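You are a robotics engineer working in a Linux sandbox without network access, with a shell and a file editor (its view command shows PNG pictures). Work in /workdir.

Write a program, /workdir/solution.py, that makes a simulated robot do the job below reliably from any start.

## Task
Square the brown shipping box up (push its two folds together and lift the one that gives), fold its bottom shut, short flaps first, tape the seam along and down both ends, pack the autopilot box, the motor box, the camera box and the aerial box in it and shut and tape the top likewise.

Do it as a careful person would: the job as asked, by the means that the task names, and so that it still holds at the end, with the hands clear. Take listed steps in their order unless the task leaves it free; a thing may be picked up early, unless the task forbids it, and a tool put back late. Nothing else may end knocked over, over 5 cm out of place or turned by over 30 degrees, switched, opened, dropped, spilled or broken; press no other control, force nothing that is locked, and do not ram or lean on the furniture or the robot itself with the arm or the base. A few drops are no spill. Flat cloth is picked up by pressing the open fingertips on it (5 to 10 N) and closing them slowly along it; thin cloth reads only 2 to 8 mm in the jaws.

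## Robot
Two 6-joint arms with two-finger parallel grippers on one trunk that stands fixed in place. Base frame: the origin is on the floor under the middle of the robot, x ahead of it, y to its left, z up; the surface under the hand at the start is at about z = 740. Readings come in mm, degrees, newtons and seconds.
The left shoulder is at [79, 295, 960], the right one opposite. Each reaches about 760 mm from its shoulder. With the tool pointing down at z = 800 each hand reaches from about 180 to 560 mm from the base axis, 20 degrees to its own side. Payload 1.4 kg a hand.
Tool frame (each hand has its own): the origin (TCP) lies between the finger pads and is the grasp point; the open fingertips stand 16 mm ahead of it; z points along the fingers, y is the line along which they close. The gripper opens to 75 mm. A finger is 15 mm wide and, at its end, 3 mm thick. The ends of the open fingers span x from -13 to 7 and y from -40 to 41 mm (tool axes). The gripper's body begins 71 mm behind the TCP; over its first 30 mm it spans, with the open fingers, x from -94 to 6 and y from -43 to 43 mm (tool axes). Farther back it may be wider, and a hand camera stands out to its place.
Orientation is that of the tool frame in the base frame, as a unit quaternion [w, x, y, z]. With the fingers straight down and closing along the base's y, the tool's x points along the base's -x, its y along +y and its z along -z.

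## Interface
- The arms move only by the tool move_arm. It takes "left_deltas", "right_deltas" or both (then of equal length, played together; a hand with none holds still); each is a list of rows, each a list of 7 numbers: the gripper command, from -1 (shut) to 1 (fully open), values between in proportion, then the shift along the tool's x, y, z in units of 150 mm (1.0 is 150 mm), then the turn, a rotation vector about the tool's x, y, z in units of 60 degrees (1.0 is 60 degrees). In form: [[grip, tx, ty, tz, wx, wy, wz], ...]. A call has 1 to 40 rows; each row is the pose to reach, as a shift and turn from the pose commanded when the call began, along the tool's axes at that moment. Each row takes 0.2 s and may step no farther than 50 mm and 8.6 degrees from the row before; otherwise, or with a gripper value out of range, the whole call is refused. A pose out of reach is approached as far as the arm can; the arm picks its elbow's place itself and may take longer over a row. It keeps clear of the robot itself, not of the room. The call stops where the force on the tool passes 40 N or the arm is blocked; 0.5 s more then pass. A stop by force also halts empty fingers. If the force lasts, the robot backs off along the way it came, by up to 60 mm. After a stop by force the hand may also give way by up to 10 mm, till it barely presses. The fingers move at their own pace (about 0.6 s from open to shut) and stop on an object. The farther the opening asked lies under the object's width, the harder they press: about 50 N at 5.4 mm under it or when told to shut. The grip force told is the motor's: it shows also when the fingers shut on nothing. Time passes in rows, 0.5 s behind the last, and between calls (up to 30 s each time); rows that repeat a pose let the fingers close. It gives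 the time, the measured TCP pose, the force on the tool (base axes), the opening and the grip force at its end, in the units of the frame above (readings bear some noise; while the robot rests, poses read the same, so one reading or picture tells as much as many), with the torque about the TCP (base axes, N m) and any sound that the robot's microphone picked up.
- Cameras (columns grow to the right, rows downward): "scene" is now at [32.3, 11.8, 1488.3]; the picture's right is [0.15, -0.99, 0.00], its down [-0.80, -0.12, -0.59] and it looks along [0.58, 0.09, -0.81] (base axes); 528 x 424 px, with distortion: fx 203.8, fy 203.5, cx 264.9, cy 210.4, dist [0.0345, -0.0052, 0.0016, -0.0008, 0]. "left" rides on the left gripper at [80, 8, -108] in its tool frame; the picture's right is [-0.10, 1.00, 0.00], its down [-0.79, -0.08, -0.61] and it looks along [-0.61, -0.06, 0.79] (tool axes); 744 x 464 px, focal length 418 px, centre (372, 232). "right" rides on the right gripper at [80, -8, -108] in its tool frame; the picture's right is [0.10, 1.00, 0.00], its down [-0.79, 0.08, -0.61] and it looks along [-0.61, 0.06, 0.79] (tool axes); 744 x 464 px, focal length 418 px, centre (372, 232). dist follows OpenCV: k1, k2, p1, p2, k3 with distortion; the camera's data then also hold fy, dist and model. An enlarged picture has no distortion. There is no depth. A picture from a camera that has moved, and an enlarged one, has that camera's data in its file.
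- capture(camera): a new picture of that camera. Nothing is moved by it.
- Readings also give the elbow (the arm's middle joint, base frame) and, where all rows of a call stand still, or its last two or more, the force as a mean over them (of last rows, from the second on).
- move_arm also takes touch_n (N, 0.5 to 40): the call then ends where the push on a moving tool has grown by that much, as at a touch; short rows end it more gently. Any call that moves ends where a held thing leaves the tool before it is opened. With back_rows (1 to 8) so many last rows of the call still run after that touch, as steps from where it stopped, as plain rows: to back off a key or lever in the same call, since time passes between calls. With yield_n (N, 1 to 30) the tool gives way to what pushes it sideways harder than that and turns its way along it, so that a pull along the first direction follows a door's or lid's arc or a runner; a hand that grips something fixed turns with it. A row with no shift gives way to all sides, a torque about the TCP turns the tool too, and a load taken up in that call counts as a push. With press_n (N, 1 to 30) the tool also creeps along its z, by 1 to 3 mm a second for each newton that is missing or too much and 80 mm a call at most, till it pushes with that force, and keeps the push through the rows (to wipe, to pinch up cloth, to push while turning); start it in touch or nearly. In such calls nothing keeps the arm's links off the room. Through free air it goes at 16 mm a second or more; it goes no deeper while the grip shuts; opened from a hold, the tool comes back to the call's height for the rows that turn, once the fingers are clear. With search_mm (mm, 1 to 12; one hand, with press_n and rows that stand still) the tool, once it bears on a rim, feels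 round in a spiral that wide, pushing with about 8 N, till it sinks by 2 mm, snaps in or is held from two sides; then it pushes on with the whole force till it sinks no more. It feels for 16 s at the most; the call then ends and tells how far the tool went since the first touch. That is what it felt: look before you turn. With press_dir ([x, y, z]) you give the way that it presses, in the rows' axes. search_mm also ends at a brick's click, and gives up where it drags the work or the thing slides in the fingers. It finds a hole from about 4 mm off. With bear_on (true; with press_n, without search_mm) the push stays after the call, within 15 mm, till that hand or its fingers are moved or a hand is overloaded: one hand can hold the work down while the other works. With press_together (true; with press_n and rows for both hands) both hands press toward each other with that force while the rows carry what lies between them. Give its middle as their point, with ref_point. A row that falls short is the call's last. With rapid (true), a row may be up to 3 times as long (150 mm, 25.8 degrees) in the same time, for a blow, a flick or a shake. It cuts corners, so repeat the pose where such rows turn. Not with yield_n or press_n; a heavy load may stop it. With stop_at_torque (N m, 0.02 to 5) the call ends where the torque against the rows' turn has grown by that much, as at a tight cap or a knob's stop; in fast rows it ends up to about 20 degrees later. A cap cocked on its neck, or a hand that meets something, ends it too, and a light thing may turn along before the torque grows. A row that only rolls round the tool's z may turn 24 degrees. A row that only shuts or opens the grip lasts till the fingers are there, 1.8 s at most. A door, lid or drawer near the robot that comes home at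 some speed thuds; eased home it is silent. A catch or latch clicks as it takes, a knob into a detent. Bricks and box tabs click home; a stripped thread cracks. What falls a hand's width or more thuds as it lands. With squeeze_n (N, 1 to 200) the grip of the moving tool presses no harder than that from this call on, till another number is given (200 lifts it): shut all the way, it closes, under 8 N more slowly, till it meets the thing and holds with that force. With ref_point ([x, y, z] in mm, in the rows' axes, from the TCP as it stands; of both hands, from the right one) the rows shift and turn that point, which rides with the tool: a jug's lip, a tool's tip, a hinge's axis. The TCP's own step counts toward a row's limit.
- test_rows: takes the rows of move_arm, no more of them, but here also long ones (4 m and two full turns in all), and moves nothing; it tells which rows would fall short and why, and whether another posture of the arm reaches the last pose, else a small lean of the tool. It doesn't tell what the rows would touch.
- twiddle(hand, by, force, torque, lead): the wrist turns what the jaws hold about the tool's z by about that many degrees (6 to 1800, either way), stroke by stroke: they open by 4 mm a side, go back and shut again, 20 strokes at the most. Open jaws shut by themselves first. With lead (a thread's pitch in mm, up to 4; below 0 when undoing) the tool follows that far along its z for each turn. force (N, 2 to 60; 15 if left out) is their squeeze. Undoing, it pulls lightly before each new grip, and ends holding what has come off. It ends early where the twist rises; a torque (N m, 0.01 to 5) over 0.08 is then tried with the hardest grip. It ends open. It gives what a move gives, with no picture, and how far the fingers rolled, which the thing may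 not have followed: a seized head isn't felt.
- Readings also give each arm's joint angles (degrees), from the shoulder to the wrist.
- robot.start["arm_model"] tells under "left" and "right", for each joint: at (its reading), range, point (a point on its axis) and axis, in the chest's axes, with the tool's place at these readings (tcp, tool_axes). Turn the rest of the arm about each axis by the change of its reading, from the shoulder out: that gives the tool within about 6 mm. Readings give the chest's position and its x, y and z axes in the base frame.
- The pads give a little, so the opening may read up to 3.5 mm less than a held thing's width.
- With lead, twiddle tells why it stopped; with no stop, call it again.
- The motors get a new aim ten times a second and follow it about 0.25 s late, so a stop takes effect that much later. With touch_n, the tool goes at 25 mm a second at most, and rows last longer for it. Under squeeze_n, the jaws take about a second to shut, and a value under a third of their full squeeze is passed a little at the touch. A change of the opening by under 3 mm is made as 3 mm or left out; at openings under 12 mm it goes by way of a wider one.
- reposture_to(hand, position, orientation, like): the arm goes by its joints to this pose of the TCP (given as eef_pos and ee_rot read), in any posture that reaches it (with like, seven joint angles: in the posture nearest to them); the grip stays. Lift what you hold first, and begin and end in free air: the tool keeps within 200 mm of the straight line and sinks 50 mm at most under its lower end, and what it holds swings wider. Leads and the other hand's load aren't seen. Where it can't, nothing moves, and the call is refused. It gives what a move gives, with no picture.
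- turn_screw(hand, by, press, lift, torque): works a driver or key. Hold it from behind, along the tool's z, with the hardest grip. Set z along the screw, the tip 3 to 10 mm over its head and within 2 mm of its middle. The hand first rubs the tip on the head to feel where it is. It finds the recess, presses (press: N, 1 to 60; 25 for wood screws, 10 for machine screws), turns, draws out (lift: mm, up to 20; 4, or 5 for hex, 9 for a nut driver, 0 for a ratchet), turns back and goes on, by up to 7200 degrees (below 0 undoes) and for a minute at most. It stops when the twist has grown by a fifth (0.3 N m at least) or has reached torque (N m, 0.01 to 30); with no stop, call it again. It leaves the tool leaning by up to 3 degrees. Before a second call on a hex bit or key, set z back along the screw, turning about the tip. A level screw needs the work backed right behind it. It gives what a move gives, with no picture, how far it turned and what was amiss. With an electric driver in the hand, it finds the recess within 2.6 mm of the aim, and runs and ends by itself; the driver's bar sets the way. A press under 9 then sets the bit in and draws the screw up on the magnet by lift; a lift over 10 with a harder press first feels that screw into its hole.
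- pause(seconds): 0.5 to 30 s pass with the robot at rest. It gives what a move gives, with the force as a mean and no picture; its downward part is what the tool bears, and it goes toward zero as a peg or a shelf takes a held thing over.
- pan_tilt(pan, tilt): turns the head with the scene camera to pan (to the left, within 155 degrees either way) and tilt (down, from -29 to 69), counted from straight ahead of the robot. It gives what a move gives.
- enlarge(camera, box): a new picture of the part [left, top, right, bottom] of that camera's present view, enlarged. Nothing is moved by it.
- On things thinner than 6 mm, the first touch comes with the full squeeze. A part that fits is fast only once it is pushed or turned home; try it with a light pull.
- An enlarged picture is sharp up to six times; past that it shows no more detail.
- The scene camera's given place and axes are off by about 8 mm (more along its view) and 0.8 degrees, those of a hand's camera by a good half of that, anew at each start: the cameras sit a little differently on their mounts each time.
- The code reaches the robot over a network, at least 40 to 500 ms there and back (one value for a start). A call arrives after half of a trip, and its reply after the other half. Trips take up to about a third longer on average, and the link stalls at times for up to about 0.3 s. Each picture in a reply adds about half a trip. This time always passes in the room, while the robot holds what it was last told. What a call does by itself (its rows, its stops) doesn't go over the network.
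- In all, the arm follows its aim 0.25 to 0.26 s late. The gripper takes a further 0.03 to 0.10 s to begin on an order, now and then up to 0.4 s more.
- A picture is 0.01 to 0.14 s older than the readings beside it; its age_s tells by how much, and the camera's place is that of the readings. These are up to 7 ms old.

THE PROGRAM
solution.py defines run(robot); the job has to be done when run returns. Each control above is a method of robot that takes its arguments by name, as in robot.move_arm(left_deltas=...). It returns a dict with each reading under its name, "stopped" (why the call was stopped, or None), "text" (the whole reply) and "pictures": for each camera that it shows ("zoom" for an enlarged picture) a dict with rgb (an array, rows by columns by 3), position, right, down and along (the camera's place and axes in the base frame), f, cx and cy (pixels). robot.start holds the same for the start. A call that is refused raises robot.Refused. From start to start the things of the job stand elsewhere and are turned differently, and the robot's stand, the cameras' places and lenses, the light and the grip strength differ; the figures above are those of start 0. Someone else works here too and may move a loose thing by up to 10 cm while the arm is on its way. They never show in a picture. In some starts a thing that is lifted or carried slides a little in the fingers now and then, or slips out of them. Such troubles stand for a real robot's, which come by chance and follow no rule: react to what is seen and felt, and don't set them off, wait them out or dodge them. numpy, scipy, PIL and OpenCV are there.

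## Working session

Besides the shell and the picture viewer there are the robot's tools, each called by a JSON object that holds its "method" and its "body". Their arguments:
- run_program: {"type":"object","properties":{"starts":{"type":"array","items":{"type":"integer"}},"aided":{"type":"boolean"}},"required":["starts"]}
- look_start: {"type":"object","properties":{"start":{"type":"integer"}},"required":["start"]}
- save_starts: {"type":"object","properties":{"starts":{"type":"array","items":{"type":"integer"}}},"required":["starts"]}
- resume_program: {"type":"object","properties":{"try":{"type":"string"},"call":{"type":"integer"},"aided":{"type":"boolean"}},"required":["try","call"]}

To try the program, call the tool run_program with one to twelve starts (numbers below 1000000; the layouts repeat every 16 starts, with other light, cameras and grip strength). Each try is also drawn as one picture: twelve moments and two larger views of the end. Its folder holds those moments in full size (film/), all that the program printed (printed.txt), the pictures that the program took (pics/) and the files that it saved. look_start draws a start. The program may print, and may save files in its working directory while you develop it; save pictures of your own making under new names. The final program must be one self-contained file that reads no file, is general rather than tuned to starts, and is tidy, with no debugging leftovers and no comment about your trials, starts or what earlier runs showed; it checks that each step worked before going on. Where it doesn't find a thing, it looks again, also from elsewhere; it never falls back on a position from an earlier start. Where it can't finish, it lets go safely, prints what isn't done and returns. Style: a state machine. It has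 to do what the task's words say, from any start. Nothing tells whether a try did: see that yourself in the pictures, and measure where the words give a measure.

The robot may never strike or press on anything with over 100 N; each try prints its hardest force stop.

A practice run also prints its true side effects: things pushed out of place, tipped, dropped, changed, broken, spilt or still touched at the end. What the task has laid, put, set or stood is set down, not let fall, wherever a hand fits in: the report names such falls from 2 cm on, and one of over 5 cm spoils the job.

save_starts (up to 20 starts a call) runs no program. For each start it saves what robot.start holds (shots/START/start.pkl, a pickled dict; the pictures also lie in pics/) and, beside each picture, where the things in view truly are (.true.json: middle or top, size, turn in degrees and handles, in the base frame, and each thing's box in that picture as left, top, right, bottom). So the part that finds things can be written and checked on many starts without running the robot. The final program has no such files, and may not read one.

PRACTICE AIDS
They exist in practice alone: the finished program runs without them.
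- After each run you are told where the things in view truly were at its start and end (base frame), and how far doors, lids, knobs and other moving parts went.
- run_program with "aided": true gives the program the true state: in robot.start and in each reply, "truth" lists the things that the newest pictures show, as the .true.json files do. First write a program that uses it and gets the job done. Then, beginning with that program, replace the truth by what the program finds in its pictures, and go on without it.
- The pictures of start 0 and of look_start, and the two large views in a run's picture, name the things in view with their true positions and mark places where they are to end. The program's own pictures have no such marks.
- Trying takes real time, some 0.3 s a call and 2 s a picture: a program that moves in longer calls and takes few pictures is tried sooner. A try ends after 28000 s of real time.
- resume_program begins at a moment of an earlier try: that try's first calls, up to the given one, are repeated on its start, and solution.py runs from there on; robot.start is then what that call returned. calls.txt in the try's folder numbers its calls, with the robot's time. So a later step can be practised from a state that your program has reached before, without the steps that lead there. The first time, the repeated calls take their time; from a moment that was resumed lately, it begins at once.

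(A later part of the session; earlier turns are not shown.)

```bash
cd /workdir; ls bak | tail; for s in 0 3 4 15; do echo "=== $s"; grep -v "tip #\|calibrate\|cal \|withdraw\|grip_gun" runs/099_start$s/log.txt | tail -n +8 | sed "s/'//g; s/\.0\b//g" | cut -c1-170 | head -40; done
```

```text
solution_091.py
solution_096.py
src_0020
src_0045
src_0110
src_0200
src_0300
src_0530
src_2115
=== 0
 see #40 tape ok [0.85] (532 -470 7) 
 see #42 tape NO [0.84] (532 -470 7) err(3 3 2) 
 .right_gun:1730 #45 t44 R[440 -500 856] e[-2 -3 -2] r1 F[-1 0 -3] w22 
 .right_gun:1732 #46 t50 R[402 -425 1025] e[-5 3 0] r1 F[2 -1 -2] w22 
 .right_gun:1735 #47 t52 R[406 -417 1023] e[-5 1 -2] r2 F[0 1 -4] w22 
 .right_gun:1738 #48 t55 R[397 -545 940] e[2 6 6] r2 F[-2 5 -2] w22 
 .right_gun:1740 #49 t59 R[393 -637 765] e[-2 4 13] r1 F[-2 1 1] w22 
 snap #50 laid {centre: [444, -547, 767], yaw: 69, tilt: 176} tcp [393 -638 781] w 21.9
 .right_gun:1745 #51 t61 R[396 -641 821] e[1 1 -1] r0 F[0 -1 -1] w60 
 see #53 tape ok [0.83] (444 -541 68) [-1] err(0 6 -1) 
 .drag_gun:1759 #54 t71 R[466 -510 839] e[1 0 1] r0 F[-2 1 0] w0 
 see #55 tape NO [0.82] (444 -541 68) [-1] err(0 6 -1) 
 .drag_gun:1760 #57 t78 R[590 -532 830] e[-2 3 -8] r1 F[0 0 -2] w0 
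 see #59 tape ok [0.86, 0.86] (554 -538 10) [-1] 
 .drag_gun:1759 #60 t88 R[592 -537 837] e[0 2 -1] r0 F[-4 2 0] w0 
 see #61 tape NO [0.85] (554 -538 10) [-1] err(1 4 -1) 
 .drag_gun:1760 #64 t94 R[686 -550 829] e[-2 3 -9] r1 F[2 -1 -1] w0 
== ready_gun #64 t94
 see #66 tape ok [0.83, 0.84] (590 -523 -4) [-1] 
 see #68 tape NO [0.82] (590 -523 -4) [-1] err(0 5 -1) 
 .right_gun:1730 #73 t114 R[499 -496 857] e[-3 4 -1] r1 F[-3 1 -2] w22 
 .right_gun:1732 #74 t120 R[405 -424 1026] e[-2 4 1] r1 F[0 -1 -4] w22 
 .right_gun:1735 #75 t122 R[409 -419 1025] e[-2 0 0] r1 F[0 0 -4] w22 
 .right_gun:1738 #76 t124 R[405 -548 954] e[10 3 20] r5 F[-3 4 0] w23 
 .right_gun:1740 #77 t128 R[403 -648 765] e[8 -7 13] r3 F[-1 1 3] w22 
 snap #78 laid {centre: [427, -537, 770], yaw: 67, tilt: 3} tcp [402 -648 781] w 21.9
 .right_gun:1745 #79 t131 R[396 -642 822] e[1 -1 0] r1 F[0 -1 -1] w60 
== ready_gun #79 t131
 see #81 tape ok [0.84] (432 -534 68) err(3 4 1) 
 see #83 tape NO [0.8] (432 -534 68) err(3 4 1) 
 .take_gun:1684 #89 t147 R[438 -576 800] e[4 1 5] r1 F[-1 1 -5] w22 
 .leave_gun:1689 #90 t149 R[468 -473 796] e[4 2 2] r1 F[5 -2 -4] w22 
 .leave_gun:1691 #92 t151 R[465 -472 759] e[1 2 5] r1 F[0 0 -3] w22 
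 .leave_gun:1694 #93 t154 R[444 -500 818] e[-3 -1 0] r1 F[1 1 -1] w60 
== ready_gun #94 t156
 see #96 tape ok [0.86] (466 -434 58) 
=== 3
 see #40 tape ok [0.86] (528 -442 6) 
 see #42 tape NO [0.83] (528 -442 6) err(3 1 2) 
 .right_gun:1730 #46 t56 R[434 -471 855] e[-3 -2 -3] r1 F[-2 0 -3] w22 
 .right_gun:1732 #47 t64 R[402 -424 1024] e[-5 4 -1] r1 F[0 -1 -4] w22 
 .right_gun:1735 #48 t66 R[407 -419 1027] e[-3 0 1] r1 F[0 0 -4] w22 
 .right_gun:1738 #49 t69 R[395 -544 941] e[0 7 7] r2 F[0 -1 -1] w22 
 .right_gun:1740 #50 t73 R[393 -640 769] e[-2 1 17] r1 F[-3 0 4] w22 
 snap #51 laid {centre: [450, -555, 767], yaw: 66, tilt: 176} tcp [393 -641 785] w 21.8
 .right_gun:1745 #52 t76 R[395 -639 819] e[-1 2 -3] r0 F[0 0 -2] w60 
 see #54 tape ok [0.83] (452 -553 67) [-1] 
 .drag_gun:1759 #55 t86 R[472 -521 839] e[-2 1 1] r1 F[-4 2 1] w0 
 see #56 tape NO [0.8] (452 -553 67) [-1] err(2 1 1) 
 .drag_gun:1760 #58 t94 R[552 -623 831] e[-5 0 -7] r1 F[2 -1 -1] w0 
 see #60 tape ok [0.64, 0.86] (523 -618 -2) [-1] 
 .drag_gun:1759 #61 t104 R[558 -628 837] e[-1 -1 -1] r1 F[-5 2 1] w0 
 see #62 tape NO [0.83] (523 -618 -2) [-1] err(1 1 -1) 
 .drag_gun:1760 #65 t112 R[676 -561 836] e[3 4 -2] r1 F[1 0 -1] w0 
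== ready_gun #65 t112
 see #67 tape ok [0.86] (523 -618 -2) [-1] 
 see #69 tape NO [0.83] (523 -618 -2) [-1] err(1 0 -1) 
 .right_gun:1730 #76 t134 R[428 -593 856] e[-6 4 -2] r2 F[-6 4 -4] w22 
 .right_gun:1732 #77 t140 R[406 -424 1026] e[-1 3 1] r1 F[1 -1 -5] w22 
 .right_gun:1735 #78 t143 R[411 -420 1027] e[0 -1 2] r1 F[-3 3 -4] w22 
 .right_gun:1738 #79 t146 R[406 -550 956] e[10 1 22] r5 F[-3 3 0] w23 
 .right_gun:1740 #80 t150 R[404 -648 768] e[9 -7 16] r3 F[0 0 2] w22 
 snap #81 laid {centre: [434, -543, 770], yaw: 65, tilt: 4} tcp [403 -648 784] w 22
 .right_gun:1745 #82 t153 R[396 -640 823] e[1 1 1] r0 F[5 -6 0] w60 
== ready_gun #82 t153
 see #84 tape ok [0.84] (438 -543 66) err(2 0 2) 
 see #86 tape NO [0.8] (438 -543 66) err(2 0 2) 
 .take_gun:1684 #93 t173 R[441 -584 796] e[3 1 2] r0 F[1 0 -6] w22 
 .leave_gun:1689 #94 t174 R[468 -475 795] e[4 0 1] r0 F[5 -3 -5] w22 
 .leave_gun:1691 #96 t177 R[465 -472 759] e[1 3 4] r1 F[-2 2 -3] w22 
 .leave_gun:1694 #97 t180 R[444 -499 816] e[-3 0 -2] r1 F[0 -1 0] w60 
== ready_gun #98 t183
 see #100 tape ok [0.87] (469 -433 57) 
=== 4
 see #40 tape ok [0.87] (483 -558 -7) 
 see #42 tape NO [0.84] (483 -558 -7) err(-3 -3 2) 
 .right_gun:1730 #50 t64 R[387 -567 858] e[-3 -3 0] r1 F[1 -1 -3] w22 
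 .right_gun:1732 #52 t74 R[403 -424 1025] e[-4 3 0] r1 F[0 0 -4] w22 
 .right_gun:1735 #53 t76 R[407 -418 1026] e[-4 1 0] r1 F[0 1 -2] w22 
 .right_gun:1738 #54 t79 R[396 -544 941] e[1 7 7] r2 F[-2 3 -2] w22 
 .right_gun:1740 #55 t83 R[393 -639 771] e[-2 2 19] r1 F[-4 3 4] w22 
 snap #56 laid {centre: [450, -549, 767], yaw: 67, tilt: 176} tcp [393 -639 787] w 21.8
 .right_gun:1745 #57 t86 R[395 -638 821] e[0 3 -1] r1 F[1 0 0] w60 
 see #59 tape ok [0.86] (446 -551 67) [-1] err(-3 -3 0) 
 .drag_gun:1759 #60 t97 R[468 -518 835] e[1 2 -3] r0 F[-4 2 0] w0 
 see #61 tape NO [0.84] (446 -551 67) [-1] err(-3 -3 0) 
 .drag_gun:1760 #63 t105 R[582 -455 833] e[-1 5 -5] r1 F[8 -3 0] w0 
 see #65 tape ok [0.87, 0.88] (561 -492 50) [-1] 
 .drag_gun:1759 #66 t116 R[588 -466 838] e[-3 2 0] r0 F[-4 1 1] w0 
 see #67 tape NO [0.87] (561 -492 50) [-1] err(-5 -3 -3) 
 .drag_gun:1760 #70 t124 R[698 -425 834] e[1 7 -4] r1 F[-1 -1 -2] w0 
== ready_gun #70 t124
 see #72 tape ok [0.87, 0.86] (568 -502 77) [-1] 
 .drag_gun:1759 #73 t136 R[582 -467 838] e[-2 1 0] r0 F[0 0 0] w0 
 see #74 tape NO [0.85] (568 -502 77) [-1] err(-3 -2 0) 
 .drag_gun:1760 #77 t145 R[457 -490 838] e[1 1 0] r1 F[0 1 -3] w0 
== ready_gun #77 t145
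 see #79 tape ok [0.82, 0.82] (483 -520 110) [-1] 
 .drag_gun:1759 #80 t154 R[477 -480 840] e[0 3 2] r1 F[-5 2 0] w0 
 see #81 tape NO [0.81] (483 -520 110) [-1] err(-4 -1 1) 
 .drag_gun:1760 #84 t161 R[446 -491 835] e[-1 1 -3] r1 F[-2 1 -1] w0 
== ready_gun #84 t161
 see #86 tape ok [0.85, 0.86] (473 -519 134) [-1] err(-6 -2 1) 
 .drag_gun:1759 #87 t169 R[457 -485 841] e[4 1 3] r1 F[-4 2 1] w0 
 see #88 tape NO [0.84] (473 -519 134) [-1] err(-6 -2 1) 
 .drag_gun:1760 #91 t175 R[446 -491 835] e[0 2 -3] r1 F[4 -2 0] w0 
== ready_gun #91 t175
 see #93 tape ok [0.82] (471 -519 140) [-1] err(-8 -1 1) 
 .drag_gun:1759 #94 t183 R[448 -486 839] e[0 3 1] r0 F[-4 2 0] w0 
 see #95 tape NO [0.62, 0.63] (471 -519 140) [-1] err(-8 -1 1) 
 .drag_gun:1760 #97 t189 R[447 -491 837] e[1 1 -1] r1 F[0 0 -2] w0 
== ready_gun #97 t189
 see #99 tape ok [0.83] (473 -521 140) [-1] err(-6 -2 1) 
 .drag_gun:1759 #100 t196 R[453 -489 838] e[3 2 0] r0 F[-5 3 0] w0 
=== 15
 see #40 tape ok [0.91] (587 -499 0) 
 see #42 tape NO [0.89] (587 -499 0) err(4 -12 1) 
 .right_gun:1730 #45 t48 R[496 -518 860] e[-2 -2 2] r1 F[-5 3 -2] w22 
 .right_gun:1732 #46 t55 R[404 -424 1024] e[-3 4 -1] r1 F[2 -1 -3] w22 
 .right_gun:1735 #47 t57 R[407 -418 1026] e[-4 1 0] r1 F[0 1 -5] w22 
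 .right_gun:1738 #48 t60 R[395 -543 940] e[0 7 6] r2 F[-4 4 -2] w22 
 .right_gun:1740 #49 t63 R[393 -640 771] e[-2 1 19] r1 F[-3 2 4] w22 
 snap #50 laid {centre: [448, -549, 767], yaw: 68, tilt: 176} tcp [393 -640 787] w 21.8
 .right_gun:1745 #51 t66 R[395 -641 820] e[0 1 -2] r0 F[1 0 -1] w60 
 see #53 tape ok [0.87] (446 -558 66) [-1] err(-1 -10 -2) 
 .drag_gun:1759 #54 t76 R[467 -527 839] e[-1 1 1] r0 F[-3 1 0] w0 
 see #55 tape NO [0.85] (446 -558 66) [-1] err(-1 -10 -2) 
 .drag_gun:1760 #57 t83 R[496 -652 832] e[-2 2 -6] r1 F[0 0 -2] w0 
 see #59 tape ok [0.87, 0.87] (483 -688 47) [-1] 
 .drag_gun:1759 #60 t92 R[514 -663 839] e[0 3 1] r0 F[-3 2 1] w0 
 see #61 tape NO [0.77, 0.77] (483 -688 47) [-1] err(1 -15 -2) 
 .drag_gun:1760 #64 t101 R[597 -687 828] e[0 5 -10] r1 F[4 -3 -2] w0 
== ready_gun #64 t101
 see #66 tape ok [0.87, 0.87] (562 -711 51) [-1] 
 .drag_gun:1759 #67 t111 R[589 -685 838] e[-2 2 0] r0 F[-6 4 0] w0 
 see #68 tape NO [0.74, 0.74] (562 -711 51) [-1] err(2 -16 -2) 
 .drag_gun:1760 #71 t120 R[515 -581 837] e[2 2 -1] r1 F[0 0 -2] w0 
== ready_gun #71 t120
 see #73 tape ok [0.87] (562 -712 50) [-1] 
 .drag_gun:1759 #74 t128 R[594 -686 842] e[2 3 4] r0 F[-4 3 2] w0 
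 see #75 tape NO [0.78, 0.77] (562 -712 50) [-1] err(3 -17 -3) 
 .drag_gun:1760 #78 t137 R[515 -581 834] e[1 3 -4] r0 F[0 -2 -2] w0 
== ready_gun #78 t137
 see #80 tape ok [0.88, 0.88] (483 -612 56) [-1] 
 .drag_gun:1759 #81 t146 R[511 -583 838] e[0 2 0] r0 F[-1 0 0] w0 
 see #82 tape NO [0.85] (483 -612 56) [-1] err(0 -13 -2) 
 .drag_gun:1760 #85 t153 R[448 -491 837] e[2 1 -1] r0 F[0 0 -2] w0 
== ready_gun #85 t153
 see #87 tape ok [0.86, 0.87] (436 -531 63) [-1] err(0 -10 -1) 
 see #89 tape NO [0.86] (436 -531 63) [-1] err(0 -10 -1) 
 .right_gun:1730 #93 t172 R[375 -608 854] e[-4 -2 -4] r1 F[2 -2 -2] w22 
 .right_gun:1732 #94 t180 R[407 -424 1026] e[0 4 1] r1 F[-1 1 -5] w22 
 .right_gun:1735 #95 t183 R[408 -419 1025] e[-2 -1 -1] r1 F[-2 2 -5] w22 
 .right_gun:1738 #96 t185 R[403 -550 954] e[7 1 20] r5 F[-4 5 -1] w22 
 .right_gun:1740 #97 t189 R[404 -647 777] e[9 -5 25] r3 F[-3 2 4] w22 
```

```bash
cd /workdir; cat dev/x99.py; wc -l src/*.py; cat src/d_job.py
```

```text
def run(robot):
    job = Job(Counted(robot)); instrument(job); h, rig = job.right, job.rig
    def snap2(tag='', cams=()):
        if tag != 'laid': return
        job.eye.look(np.array([h.p, h.p * (1, 1, 0) + UP * TABLE]), 200)
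        g = DEV['truth'].get('red tape gun', {})
        log('   snap #%d' % DEV['n'], tag, {k: g.get(k) for k in ('centre', 'yaw', 'tilt')}, 'tcp', np.round(h.p), 'w', h.width)
    globals()['snap'] = snap2
    job.calibrate(); job.survey()
    goals = {480: [Place(680, -590, 66)] * 2, 433: [Place(560, -680, 0), Place(660, -560, 0)], 406: [Place(640, -420, 0), Place(660, -440, 0)], 523: [Place(470, -700, 0), Place(560, -700, 0)]}
    goals = goals[min(goals, key=lambda x: abs(x - job.box.place.x))]
    for k in range(14):
        try:
            if goals:
                job.park(h); job.locate(job.gun)
                if not job.gun.tipped():
                    if not job.right_gun(): job.move_gun(GUN_REST)
                else:
                    job.drag_gun(goals.pop(0))
            elif job.ready_gun() == 'swivel': break
        except Trouble as e:
            log('!!', e); job.let_go()
   505 src/a_arm.py
   330 src/b_eye.py
   562 src/c_job.py
   603 src/d_job.py
    82 src/e_main.py
  2082 total

    # ------------------------------------------------------------ turning the box over

    def stand(self):
        """Pinches both near short flaps of the lying box and turns it a quarter over, so that they point up."""
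        rig, foot, skew = self.rig, WALL / 2 + self.box.form[1], 58 * cos(self.box.form[0])
        lying = self.box.place.moved(0, max(0.0, 445 - self.box.place.x))

        def pinch(angle, pitch, grip=SHUT, lift=0.0):
            place = lying.moved(skew, 0).toward(STANDING, angle / 90)
            turn = rz(place.yaw + 90) @ ry(angle)
            middle = place.at(0, 0, foot * sin(angle) + 77 * cos(angle) + lift)
            return {h: Aim(middle + turn @ (-108, 111 * h.side, -13), turn @ lean(0, 90 - pitch), grip) for h in self.hands}

        def entering(v, inward, heading, pitch, up=0.0):
            return {h: point_aim(lying.at(skew - h.side * (111 - inward), v, 57 + up),
                                 lean(lying.yaw + 90 - heading * h.side, 90 - pitch), gap(50), at=TIP - (0, 25 * h.side, 0))
                    for h in self.hands}

        self.approach(self.box, entering(-139, -45, 45, 38, 25))
        rig.do(entering(-139, -10, 45, 35))
        rig.settle(*self.hands)
        rig.do(Leg(entering(-139, 17, 45, 35), step=20), Leg(entering(-120, 22, 32, 30), step=15),
               Leg(entering(-110, 24, 20, 27), step=15), Leg(pinch(0, 27, gap(50)), step=12))
        rig.settle(*self.hands, tries=1)
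        rig.do(Leg(pinch(0, 27), rows=4))
        if not all(1.0 < h.width < 9 for h in self.hands):
            raise Trouble('a short flap was missed')
        half = self.choose((45, 42, 39, 36), lambda angle: [pinch(angle, 27, lift=3)])
        pitch = self.choose((-12, -15, -18, -21), lambda pitch: [pinch(90, pitch, lift=9), pinch(half, pitch, lift=3)])
        rig.do(*(pinch(angle, 27, lift=3) for angle in (15, 30, half)))
        for h in self.hands:
            rig.do(Leg({h: pinch(half, 27, gap(14), 3)[h]}, rows=3), {h: pinch(half, pitch, gap(14), 3)[h]})
            rig.settle(h, tries=1)
            rig.do(Leg({h: Aim(grip=SHUT)}, rows=3))
        rig.do(*(pinch(angle, pitch, lift=9) for angle in (60, 75, 90)))
        rig.settle(*self.hands, tries=1)
        rig.do(Leg(pinch(90, pitch, lift=-1), step=5), Leg(pinch(90, pitch, gap(30), -1), rows=3),
               {h: aim.back(50) for h, aim in pinch(90, pitch, gap(30)).items()})
        return 'check_stand'

    def check_stand(self):
        """Tells whether the box stands or still lies."""
        self.recognise((carton, (RIM['bottom'], 0.0, 0.0, 0.0)), (tube, self.box.form))
        return 'check_square' if self.box.shape is tube else 'short_flaps'

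    def turn(self):
        """Turns the shut box between two fingertips till both hands reach its end walls."""
        start = self.find_box()
        if abs(start.yaw + 90) < 37:
            return 'turn_over'
        goal = Place(start.x, start.y, max(start.yaw - 45, -63))

        def tips(share, off, up=0.0):
            place = start.toward(goal, share)
            return {self.left: point_aim(place.at(45, 81 + off, 152 + up), lean(place.yaw, 60, -14)),
                    self.right: point_aim(place.at(-80, -81 - off, 152 + up), lean(place.yaw + 90, 40))}

        self.approach(self.box, tips(0, 24, 50))
        self.rig.do(tips(0, 20), *(Leg(tips(share, 0), step=12) for share in (0, 0.3, 0.6, 1)), tips(1, 0),
                    tips(1, 20), tips(1, 24, 50))
        self.box.place = goal
        return 'turn'

    def turn_over(self):
        """Lifts the shut box by two fingertips, lets it swing round them, and rolls it on till it stands open end up."""
        back, height, ahead = (36, 74, 0) if self.box.shape is tube else (23, 89, 23)
        rig, start, end = self.rig, self.box.place.moved(0, -back), self.packing.moved(0, ahead)
        edge = Place(336, self.packing.y, -90)

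        def pins(place, z, pitch, force=PINNING, wide=0.0):
            aims = {}
            for h in self.hands:
                inward, skew = place.R[:, 0] * h.side, h.side * np.clip(-90 - place.yaw, -35, 35) / 1.9
                R = place.R @ rx(pitch + skew) @ ry(-33 * h.side) @ rz(90 + 15 * h.side) @ DOWN
                aims[h] = point_aim(place.at(0, 0, z) - inward * (113 + wide), R, SHUT, (inward + UP * 0.06) * force, CORNER)
            return Leg(aims, step=10 if force else 25)

        self.approach(self.box, pins(start, 150, 38, 0, 28).aims)
        rig.do(pins(start, height, 38, 0, 18))
        rig.settle(*self.hands)
        rig.do(Leg(pins(start, height, 38, 0).aims, step=10), Leg(pins(start, height, 38).aims, rows=3))
        if abs(np.linalg.norm(self.left.point(CORNER) - self.right.point(CORNER)) - 226) > 28:
            raise Trouble('the fingertips do not hold the box')
        rig.do(pins(start, height + 26, 38), pins(start.toward(edge.moved(0, 20), 0.2), 150, 25), pins(edge.moved(0, 20), 155, 3))
        snap('hang')
        rig.do(*(pins(edge.moved(0, 132 * sin(angle)), 132 * cos(angle), 3 - angle / 8) for angle in (10, 22, 34, 45)))
        snap('roll')
        rig.do(pins(end, height + 2, 0), pins(end, height + 2, 0), Leg(pins(end, height + 2, 0, 0).aims, rows=2),
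               Leg(pins(end, height + 8, 0, 0, 35).aims, step=15))
        self.box.place = self.packing
        return 'check_over'

    def check_over(self):
        """The box has been turned over if its shady inside shows. Else it shows its tape, or it lies on a wall."""
        upright = RIM['top'], 0.0, 0.0, 0.0
        self.recognise((carton, (RIM['bottom'], 90.0, 90.0, 90.0)))
        if self.tape_seen() > 0.5:
            return 'turn'
        view = self.look_for(self.box, self.box.solids()[0], 40)
        light = np.median(view.sample(view.light, self.box.place.all(grid(range(-80, 81, 8), range(15, 61, 5), RIM['bottom']))))
        log('   inside', light)
        if light > -0.55:
            self.recognise((carton, upright), (tube, (90.0, CARD)))
        if self.box.shape is tube:
            return 'turn_over'
        self.end, self.box.form = 'top', upright
        return 'spread'

    def on_flap(self, place, side, angle, spot, tilt, grip, press=0.0):
        """The left jaws across a long flap that is turned in by an angle, at a spot along it and off its hinge."""
        turn = place.R @ rx(side * angle)
        point = place.at(0, 75 * side, self.box.form[0] - 0.5) + turn @ (spot[0], 0, spot[1])
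        return Aim(point, turn @ lean(0, tilt), grip, -UP * press)

    def slide(self, goal):
        """Slides and turns the standing box by its right long flap."""
        h, rig, start, angle = self.left, self.rig, self.box.place, self.box.form[2]

        def pinch(tilt, share, grip, out=0.0, up=0.0):
            return {h: self.on_flap(start.toward(goal, share), -1, angle, (-30, 56 + out), tilt, grip).shifted(UP * up)}

        above = 42, 22 + 60 * abs(sin(angle))
        tilt = self.choose((40, 46, 52, 58, 34), lambda tilt: [pinch(tilt, s, SHUT, *z) for s in (0, 1) for z in ((), above)])
        pinch = partial(pinch, tilt)
        self.approach(self.box, pinch(0, gap(50), *above))
        rig.do(pinch(0, gap(50), 42), Leg(pinch(0, gap(50)), step=20))
        rig.settle(h, tries=2)
        rig.do(Leg(pinch(0, SHUT), rows=4), *(Leg(pinch(share, SHUT, 2), step=15) for share in (0.3, 0.6, 1)), pinch(1, SHUT))
        rig.settle(h, tries=2)
        rig.do(Leg(pinch(1, gap(46)), rows=3), pinch(1, gap(46), 42), pinch(1, gap(46), *above))
        self.box.place = goal

    def bring_home(self, loose=()):
        """Tells whether the box stands where both hands reach its flaps, and slides it there if not."""
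        home = STANDING if self.end == 'bottom' else self.packing
        if self.find_box(loose).near(home, 42, 14):
            return True
        self.slide(home)
        return False

    def spread(self):
        """Bends the long flaps out a little, against each other: one that leans in would stop the short flaps."""
        if not self.bring_home():
            return 'spread'
        place, rim = self.box.place, self.box.form[0]

        def push(angle, force=0.0, up=0.0):
            aims = {}
            for h in self.hands:
                outward = -h.side * place.R[:, 1]
                tip = place.at(0, 0, rim + 58 * cos(angle) + up) + outward * (69 + 58 * sin(angle))
                aims[h] = point_aim(tip, lean(bearing(place.R[:, 0] * h.side) + 20 * h.side, 42), SHUT, outward * force)
            return aims

        self.approach(self.box, push(-15, up=50))
        self.rig.do(Leg(push(-15), step=20), Leg(push(0), step=10), Leg(push(14, 2.5), step=6))
        self.rig.wait(3)
        snap('spread')
        self.rig.do(Leg(push(-10), step=15), push(-15, up=50))
        return 'short_flaps' if self.end == 'bottom' else 'pack'

    def swivel(self):
        """Brings the box to where both hands can work along its seam."""
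        if self.box.form[2] > 80:
            return 'hold'
        unsure = tuple(10 * (5 < angle < 38) for angle in self.box.form[2:])
        if self.find_box((0, 0) + unsure).near(self.taping[self.end], 16, 6):
            return 'long_flaps'
        self.slide(self.taping[self.end])
        return 'swivel'

    # ------------------------------------------------------------ folding the flaps

    def short_flaps(self):
        """Pushes both short flaps in at once, far enough that they stay down."""
        if not self.bring_home((0, 15, 0, 0)):
            return 'short_flaps'
        rig, place, rim, most = self.rig, self.box.place, self.box.form[0], 152 if self.end == 'bottom' else 145

        def push(angle, share=1.0, off=3.0, radius=59.0):
            aims = {}
            for h in self.hands:
                inward = place.R[:, 0] * h.side
                along, across = inward * sin(angle) + UP * cos(angle), inward * cos(angle) - UP * sin(angle)
                tip = place.at(0, 23, rim - 4) - inward * 108 + along * radius - across * off
                R = lean(bearing(inward), np.interp(angle, [0, 90, 135, 160], [50, 33, 20, 14]), 15 * h.side)
                aims[h] = point_aim(tip, R, SHUT, across * share * crease(angle) / radius)
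            return aims

        self.approach(self.box, push(0, 0, 50, 62))
        rig.do(push(0, 0, 18))
        rig.settle(*self.hands)
        for angle in (0, 18, 36, 54, 72, 92, 112, 133, most):
            rig.do(Leg(push(angle), step=12))
            following = all(np.linalg.norm(h.error()) < 23 for h in self.hands)
            if not following:
                break
            for h in self.hands:
                h.correct(0.4, 2.5)
        else:
            rig.wait(4)
        snap()
        for h in self.hands:
            h.bias = np.zeros(6)
        rig.do(*(push(a, share) for a, share in ((120, 0.5), (90, 0), (50, 0)) if a < angle), push(15, 0, 20, 85))
        self.box.reform(1, 0.6 * angle)
        return 'ready_gun' if following else 'spread'

    def long_flaps(self):
        """Pinches each long flap at its near end and creases it, bearing down so that the box does not tip."""
        h, rig = self.left, self.rig

        def tilted(tilt, angle, grip, back=0.0, press=0.0):
            aim = self.on_flap(self.box.place, side, angle, (-104, 51), tilt, grip, press)
            return {h: aim.back(back) if back else aim}

        for index, side, tilts in ((2, -1, range(72, 53, -2)), (3, 1, range(80, 57, -2))):
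            rest = self.box.form[index]
            if rest > 38:
                continue
            ends = (rest, SHUT, 46), (42, SHUT, 46), (74, SHUT)
            pinch = partial(tilted, self.choose(tilts, lambda tilt: [tilted(tilt, *end) for end in ends]))
            self.approach(self.box, pinch(rest, gap(48), 46))
            rig.do(Leg(pinch(rest, gap(48)), step=20))
            rig.settle(h, tries=2)
            rig.do(Leg(pinch(rest, SHUT), rows=4))
            if not 1.0 < h.width < 9:
                raise Trouble('a long flap was missed')
            self.box.reform(index, 22.0)
            rig.do(*(pinch(angle, SHUT, press=press) for angle, press in zip(np.linspace(rest, 74, 4), (4, 8, 8, 8))))
            rig.wait(4)
            snap()
            creased = h.width > 1.0 and h.error()[2] < 28
            rig.do(pinch(42, SHUT, press=6), Leg(pinch(42, SHUT), rows=2), Leg(pinch(42, gap(19)), rows=3), pinch(42, gap(19), 46))
            if not creased:
                raise Trouble('a long flap was not creased')
            self.box.reform(index, 42.0)
        return 'hold'

    def hold(self):
        """Presses both long flaps shut under the spread fingers of the left hand."""
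        h, rig, place, rim = self.left, self.rig, self.find_box(), self.box.form[0]
        if self.box.form[2] > 80 and self.tape_seen() < 0.25:
            self.box.form = (rim, 90.0, 50.0, 50.0)
            place = self.find_box()

        def press(z, opening, force):
            return {h: point_aim(place.at(-56, 0, rim + 1.5 + z), lean(place.yaw, 40), gap(opening), -UP * force)}

        self.approach(self.box, press(90, 75, 0))
        rig.do(press(55, 75, 0))
        rig.settle(h)
        rig.do(Leg(press(38, 75, 5), step=10), Leg(press(24, 58, 12), step=7), Leg(press(3, 46, 18), step=7),
               Leg(press(3, 46, 18), rows=3))
        if abs(h.error()[2]) > 14:
            raise Trouble('the long flaps do not shut')
        self.box.form = (rim, 90.0, 90.0, 90.0)
        self.glance(self.box)
        return 'tape'

    # ------------------------------------------------------------ the tape gun

    @staticmethod
    def gun_aim(place, jaws, grip):
        return Aim(place.at(*HANDLE + UP * GUN_MIDDLE), place.R @ jaws, grip)

    def grip_gun(self, down, squeeze):
< truncated lines 297-333 >
...=lambda jaws: min(leeway(jaws), 8))
        if leeway(jaws) < -3:
            return False
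        self.take_gun(jaws)
        self.leave_gun(goal)
        return True

    def right_gun(self):
        """Lifts the overturned gun by its handle's end till it hangs in the loose jaws, swings it past plumb, and lays it down.

        Tells whether it lay within the hand's grasp."""
        h, rig, place, side, length = self.right, self.rig, self.gun.place, self.gun.form[0], 272.0

        def raised(tilt, roll, up, grip=SHUT):
            return Aim(place.at(-120 + up / 4, -17 * side, 24 + up), lean(place.yaw, tilt) @ rz(roll), grip)

        def lowered(angle, tilt, up=0.0, grip=SHUT):
            turn = GUN_RIGHTED.R @ rx(-14 * sin(angle))
            end = turn @ (-length * cos(angle), 0, length * sin(angle) + 28 * cos(angle) + up)
            return Aim(GUN_RIGHTED.at(length - 120, 0, 0) + end, turn @ lean(0, tilt) @ rz(roll + 180), grip)

        tilt, roll = self.choose(product((0, 12, 24, 36), (0, 180)), lambda jaws: [{h: raised(*jaws, up)} for up in (0, 110)])
        if h.leeway(raised(tilt, roll, 0), raised(tilt, roll, 110)) < 0:
            return False
        self.grip_gun(raised(tilt, roll, 0, gap(60)), GENTLE)
        hanging = lowered(76, -12, 38)
        try:
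            h.bear(2.7)
            rig.do(Leg({h: raised(tilt, roll, 110)}, step=20))
            h.bear(5.5)
            rig.do(Leg({h: h.posed(np.r_[h.joints(hanging.p, hanging.R)[:5], np.clip(h.q[5], -90, 90)])}, step=20, swing=True),
                   Leg({h: hanging}, swing=True))
            snap('hang')
            rig.do(Leg({h: lowered(76, 22, 38)}, rows=8))
            snap('swung')
            h.bear(2.7)
            rig.do(*(Leg({h: lowered(angle, 22 * sin(angle))}, step=20) for angle in (72, 60, 45)))
            snap('half')
            rig.do(*(Leg({h: lowered(angle, 22 * sin(angle))}, step=20) for angle in (30, 18, 8)), Leg({h: lowered(0, 0)}, step=8))
            snap('laid')
        finally:
            h.bear()
        self.gun.place, self.gun.form = GUN_RIGHTED, (-side,)
        rig.do(Leg({h: lowered(0, 0)}, rows=2), Leg({h: Aim(grip=gap(60))}, rows=3), {h: lowered(0, 0, 70, gap(60))}, squeeze_n=FIRM)
        return True

    def drag_gun(self, goal):
        """Drags the gun toward a place under a fingertip on its roll."""
        h, roll = self.right, self.gun.solids()[0].mean(axis=0) + UP * GUN_MIDDLE
        way = (goal.at(*ROLL) - roll) * (1, 1, 0)
        way = way * min(1.0, 130 / np.linalg.norm(way))

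        def tip(tilt, share, z, press=0.0):
            point = roll + UP * z + way * share
            return {h: point_aim(point, lean(h.azimuth(point), tilt), SHUT, press * (0.55 * unit(way) - UP))}

        tip = partial(tip, self.choose(range(10, 65, 6), lambda tilt: [tip(tilt, s, z) for s in (0, 1) for z in (0, 40)]))
        self.approach(self.gun, tip(0, 40))
        self.rig.do(tip(0, 16), Leg(tip(0, -6, 2), step=3), Leg(tip(1, -6, 9), step=10), Leg(tip(1, -6), rows=2), tip(1, 40))

    def move_gun(self, goal):
        if self.gun.tipped():
            if not self.right_gun():
                self.drag_gun(GUN_RIGHTED)
        elif not self.carry_gun(goal):
            self.drag_gun(goal)

    def gun_at(self, place, mm, deg):
        self.park(self.right)
        return self.locate(self.gun).near(place, mm, deg) and not self.gun.tipped()

    def ready_gun(self):
        """Lays the gun so that it can be taken for taping."""
        if self.gun_at(GUN_REST, 40, 14):
            return 'swivel'
        self.move_gun(GUN_REST)
        return 'ready_gun'

    def stow_gun(self):
        if self.gun_at(self.gun_home, 25, 12):
            return 'finish'
        self.move_gun(self.gun_home)
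        return 'stow_gun'

    # ------------------------------------------------------------ taping

    def roller_aim(self, spot, pitch, push=(0, 0, 0)):
        """The gun's roller at a spot, counted from the middle of the box's top, the gun pitched down by an angle."""
        place = self.box.place
        point = place.at(*spot + vec(0, self.drift + self.steer, self.box.form[0] + 1.5))
        aim = point_aim(point, place.R @ ry(pitch) @ rx(90) @ HUNG, SHUT, place.R @ push, self.roller)
        return {self.right: aim, **self.pinning(push[0])}

    def pinning(self, against=0.0):
        """The aim of the left fingertip, if it pins the box against a push of the roller."""
        return {self.left: self.pin.shifted(0, push=self.box.place.R @ (-0.5 * against, 0, -7 - 0.8 * against))} if self.pin else {}

    def eased(self, h):
        return Leg({**self.pinning(), h: h.aim.shifted(0)}, rows=2)

    def lateness(self, stretch):
        """How much later than thought the roller meets the box: the gun sits otherwise in the hand, or the box has slid."""
        h, R = self.right, self.box.place.R
        late = h.error() @ R @ stretch.inward
        if late > 14 and self.pin and self.rips:
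            self.drift, self.force = self.drift + h.error() @ R[:, 1], self.force - 1.5
        self.roller, self.yielded = self.roller - h.R.T @ R @ stretch.inward * late, self.yielded + late
        if abs(self.yielded) > 48:
            raise Trouble('the roller does not find the box')
        return late

    def progress(self, stretch):
        spot = self.box.place.local(self.right.point(self.roller)) - UP * (self.box.form[0] + 1.5)
        return (spot - stretch.start) @ stretch.ahead

    def press_roller(self, stretch, along, *before, share=1.0):
        """Presses the roller on a spot of a stretch, and tells whether the tape was heard to take."""
        if not self.rig.go(*before, self.roller_aim(*stretch.spot(along), share * self.force * stretch.inward)):
            raise Trouble('the tape gun is held up')
        self.rolled = along
        return 'rip' in self.rig.heard

    def set_roller(self, stretch, along):
        """Lifts the roller and presses it on again."""
        h, self.steer = self.right, 0.0
        lifted = h.aim.shifted(-14 * self.box.place.R @ stretch.inward)
        return self.press_roller(stretch, along, self.eased(h), {h: lifted}, Leg(self.roller_aim(*stretch.spot(along, 14)), rows=2),
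                                 Leg(self.roller_aim(*stretch.spot(along)), step=8))

    def land(self, stretch):
        """Sets the roller on the start of a stretch, feeling where the box is while the push grows."""
        self.stretch, self.force = stretch, stretch.force
        self.rips, self.ripped_at, self.steer, self.yielded = 0, -2.0, 0.0, 0.0
        self.rig.do(self.eased(self.right), self.roller_aim(*stretch.spot(0, 22)))
        self.rig.settle(self.right, tries=2)
        for k, share in enumerate((0.36, 0.66, 1, 1, 1)):
            touch = [] if k else [Leg(self.roller_aim(*stretch.spot(0)), step=8)]
            self.rips += self.press_roller(stretch, 0, *touch, share=share)
            if abs(self.lateness(stretch)) < 4 and share == 1:
                return

    def seek(self, stretch, along):
        """Sets the roller down beside its line till the tape takes, and then nearer to the middle of the tape's bed."""
        first = self.drift
        for k, drift in enumerate((0,) * bool(self.rips) + stretch.beside):
            self.drift, self.force = first + drift, min(self.force + 1, ROLLING)
            spot = min(along + k, stretch.length - 3) if self.rips else k % 3
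            if self.set_roller(stretch, spot):
                self.drift += 11 * np.sign(drift)
                self.rips, self.ripped_at = self.rips + 1 + (drift and self.set_roller(stretch, spot)), spot - 2
                return
            if self.right.error() @ self.box.place.R @ stretch.inward > 14:
                break
        self.drift = first
        raise Trouble('the tape does not take')

    def roll(self, stretch, rips):
        """Rolls on along a stretch till so many rips of the unwinding tape have been heard on it, or its last one."""
        while self.rips < rips and self.ripped_at < stretch.length - RIP:
            due = min(self.ripped_at + RIP + 8, stretch.length + 5)
            if not self.rips or self.progress(stretch) > due:
                self.seek(stretch, due - 2 if self.rips else 0)
            elif self.rolled > self.progress(stretch) + 38:
                raise Trouble('the roller is stuck')
            else:
                if self.press_roller(stretch, self.rolled + 5):
                    self.rips, self.ripped_at = self.rips + 1, self.progress(stretch)
                error = self.right.error() @ self.box.place.R
                if error @ stretch.inward > 12 and stretch is SEAM:
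                    return
                self.steer = np.clip(self.steer - 0.3 * (self.steer + error[1]), -12, 12)
                self.lateness(stretch)

    def tape(self):
        """Takes the gun, feels with it for the top of the box, and tapes up the far wall."""
        self.take_gun(TAKEN)
        self.roller, self.drift = (ROLLER - HANDLE) @ HUNG, -5.0
        self.travel(self.roller_aim(*BRINK.spot(0, 45)))
        self.land(BRINK)
        self.rig.do(self.eased(self.right), self.roller_aim(*BRINK.spot(0, 26)), self.roller_aim((152, 0, 30), 85))
        self.rig.snaps = 0
        self.land(FAR_WALL)
        self.drift += 7 * bool(self.rips)
        self.roll(FAR_WALL, 3)
        if self.rips < 3 or self.rig.snaps:
            raise Trouble('the tape does not reach down the far wall')
        self.roller = self.roller + GIVE * self.right.R.T @ self.box.place.R @ FAR_WALL.inward
        self.rig.do(self.eased(self.right), self.roller_aim((138, 0, -4), 85), self.roller_aim((132, 0, 34), 85))
        return 'tape_seam'

    def tape_seam(self):
        """Tapes along the seam; the left hand lets go once the tape holds the flaps."""
        left, place = self.left, self.box.place
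        self.land(SEAM)
        self.roll(SEAM, 5)
        self.rig.do(self.eased(left), {left: left.aim.shifted(place.R @ (-45, 25, 25))},
                    {left: left.aim.shifted(place.R @ (-125, 135, 75), SHUT)})
        self.stand_aside(left)
        self.roll(SEAM, 12)
        return 'tape_end'

    def tape_end(self):
        """Pins the box, tapes down the near wall, and tips the gun till its blade cuts the tape."""
        left, right, rig, place = self.left, self.right, self.rig, self.box.place
        pin = point_aim(place.at(-30, 38, self.box.form[0] + 1.5), lean(place.yaw - 68, 55) @ rz(-45))
        self.steer = 0.0
        rig.do(self.eased(right), {right: right.aim.shifted(place.R @ (-10, 0, 16))}, self.roller_aim((-146, -12, 26), 32),
               self.roller_aim(*NEAR_WALL.spot(0, 22)))
        self.travel({left: pin.shifted(UP * 30)})
        rig.settle(left, tries=1)
        self.pin = pin
        rig.go(Leg({left: pin}, step=10), self.pinning())
        self.land(NEAR_WALL)
        self.roll(NEAR_WALL, 3)
        snap('near')
        self.whole, spot = not rig.snaps, NEAR_WALL.spot(self.progress(NEAR_WALL) + 3)[0]
        for pitch in (45, 52, 58):
            if not rig.snaps:
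                rig.do(self.roller_aim(spot, pitch, (4, 0, 0)))
        rig.do(self.eased(right), self.roller_aim(spot + (-32, 0, 5), 42))
        self.pin = None
        rig.do(Leg({left: pin}, rows=3), {left: pin.shifted(UP * 30)})
        self.stand_aside(left)
        rig.do(self.roller_aim((-152, 0, 45), 50))
        self.stretch = None
        return 'check_tape'

    def check_tape(self):
        """Puts the gun down. The tape must show all along the seam, and not have snapped before it was cut."""
        if self.held:
            self.leave_gun(GUN_REST)
        self.find_box()
        if not self.whole or self.tape_seen() < 0.95:
            return 'ready_gun'
        return 'turn' if self.end == 'bottom' else 'stow_gun'

    def tape_seen(self):
        """The share of the seam that shows the tape's colour."""
        view = self.look_for(self.box, self.box.solids()[0], 40)
        spots = grid(range(-100, 101, 4), range(-10, 11, 4), self.box.form[0] + CARD)
        shares = view.sample(view.any('orange'), self.box.place.all(spots)).mean(axis=1)
        log('   taped', ''.join(str(int(s * 9)) for s in shares))
        return np.mean(shares > 0.4)

    # ------------------------------------------------------------ packing

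    def pack(self):
        """Puts the next small box in."""
        if not self.loose:
            return 'short_flaps'
        h, rig, item = self.left, self.rig, self.loose[0]
        self.park()
        place = self.locate(self.box)
        if not place.near(self.packing, 24, 7):
            self.slide(self.packing)
            return 'pack'
        grasp = self.packing_grasp(item, self.locate(item), self.blocks(item))
        if not grasp or item.misses > 1 or item.tipped():
            if not (self.make_room(item) or self.shift(item, [self.box.block()]) or self.fetch(item)):
                raise Trouble('the %s box cannot be reached' % item.name)
            return 'pack'
        self.pick(item, grasp)
        u, v, tilt, side, along = PACKING[item.name]

        def over(share, up):
            turn = place.R @ rx(side * share)
            middle = place.at(u - 8 * np.sign(u) * (1 - share), v * share, 2 * CARD + up + item.form[1] / 2 * abs(sin(side * share)))
            return Aim(middle - shift + turn @ (along, 0, grasp.point[2]), turn @ lean(0, max(tilt, (up - 140) / 3)), SHUT)

        shift = np.zeros(3)
        self.approach(self.box, {h: over(0.3, 195)})
        rig.settle(h)
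        shift = self.sight_held(item, grasp)
        way = [over(0.3, 188), over(0.45, 125), over(1, 58)]
        try:
            rig.do(*(Leg({h: aim}, step=18) for aim in way))
            rig.settle(h, tries=1)
            rig.do(Leg({h: over(1, 14)}, step=12), Leg({h: over(1, -3)}, step=6))
            snap('in', ['left'])
            if not grasp.holds(h) or h.error()[2] > 18:
                raise Trouble('the %s box does not get to the floor' % item.name)
        except Trouble:
            self.relax()
            rig.go(*(Leg({h: aim}, step=15) for aim in way[::-1] if aim.p[2] > h.aim.p[2] or aim is way[0]))
            raise
        h.bear()
        self.held, wide = None, gap(grasp.width + 9)
        self.loose.remove(item)
        rig.do(Leg({h: Aim(grip=wide)}, rows=3), Leg({h: over(1, 42).shifted(0, wide)}, step=12),
               Leg({h: over(0.4, 110).shifted(0, gap(20))}, step=20), {h: over(0.3, 190).shifted(0, gap(20))}, squeeze_n=FIRM)
        snap('out', ['left'])
        log('   items', {k[:3]: (np.round(place.local(vec(*t['centre']))), round(wrap(t['yaw'] - place.yaw, 180))) for k, t in DEV['truth'].items() if k.endswith(' box') and abs(t['centre'][1]) < 150})
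        return 'pack'

    def finish(self):
        """Takes the hands clear, and makes sure that the tape still holds."""
        self.park()
        self.locate(self.box)
        return None if self.tape_seen() > 0.9 else 'ready_gun'
```

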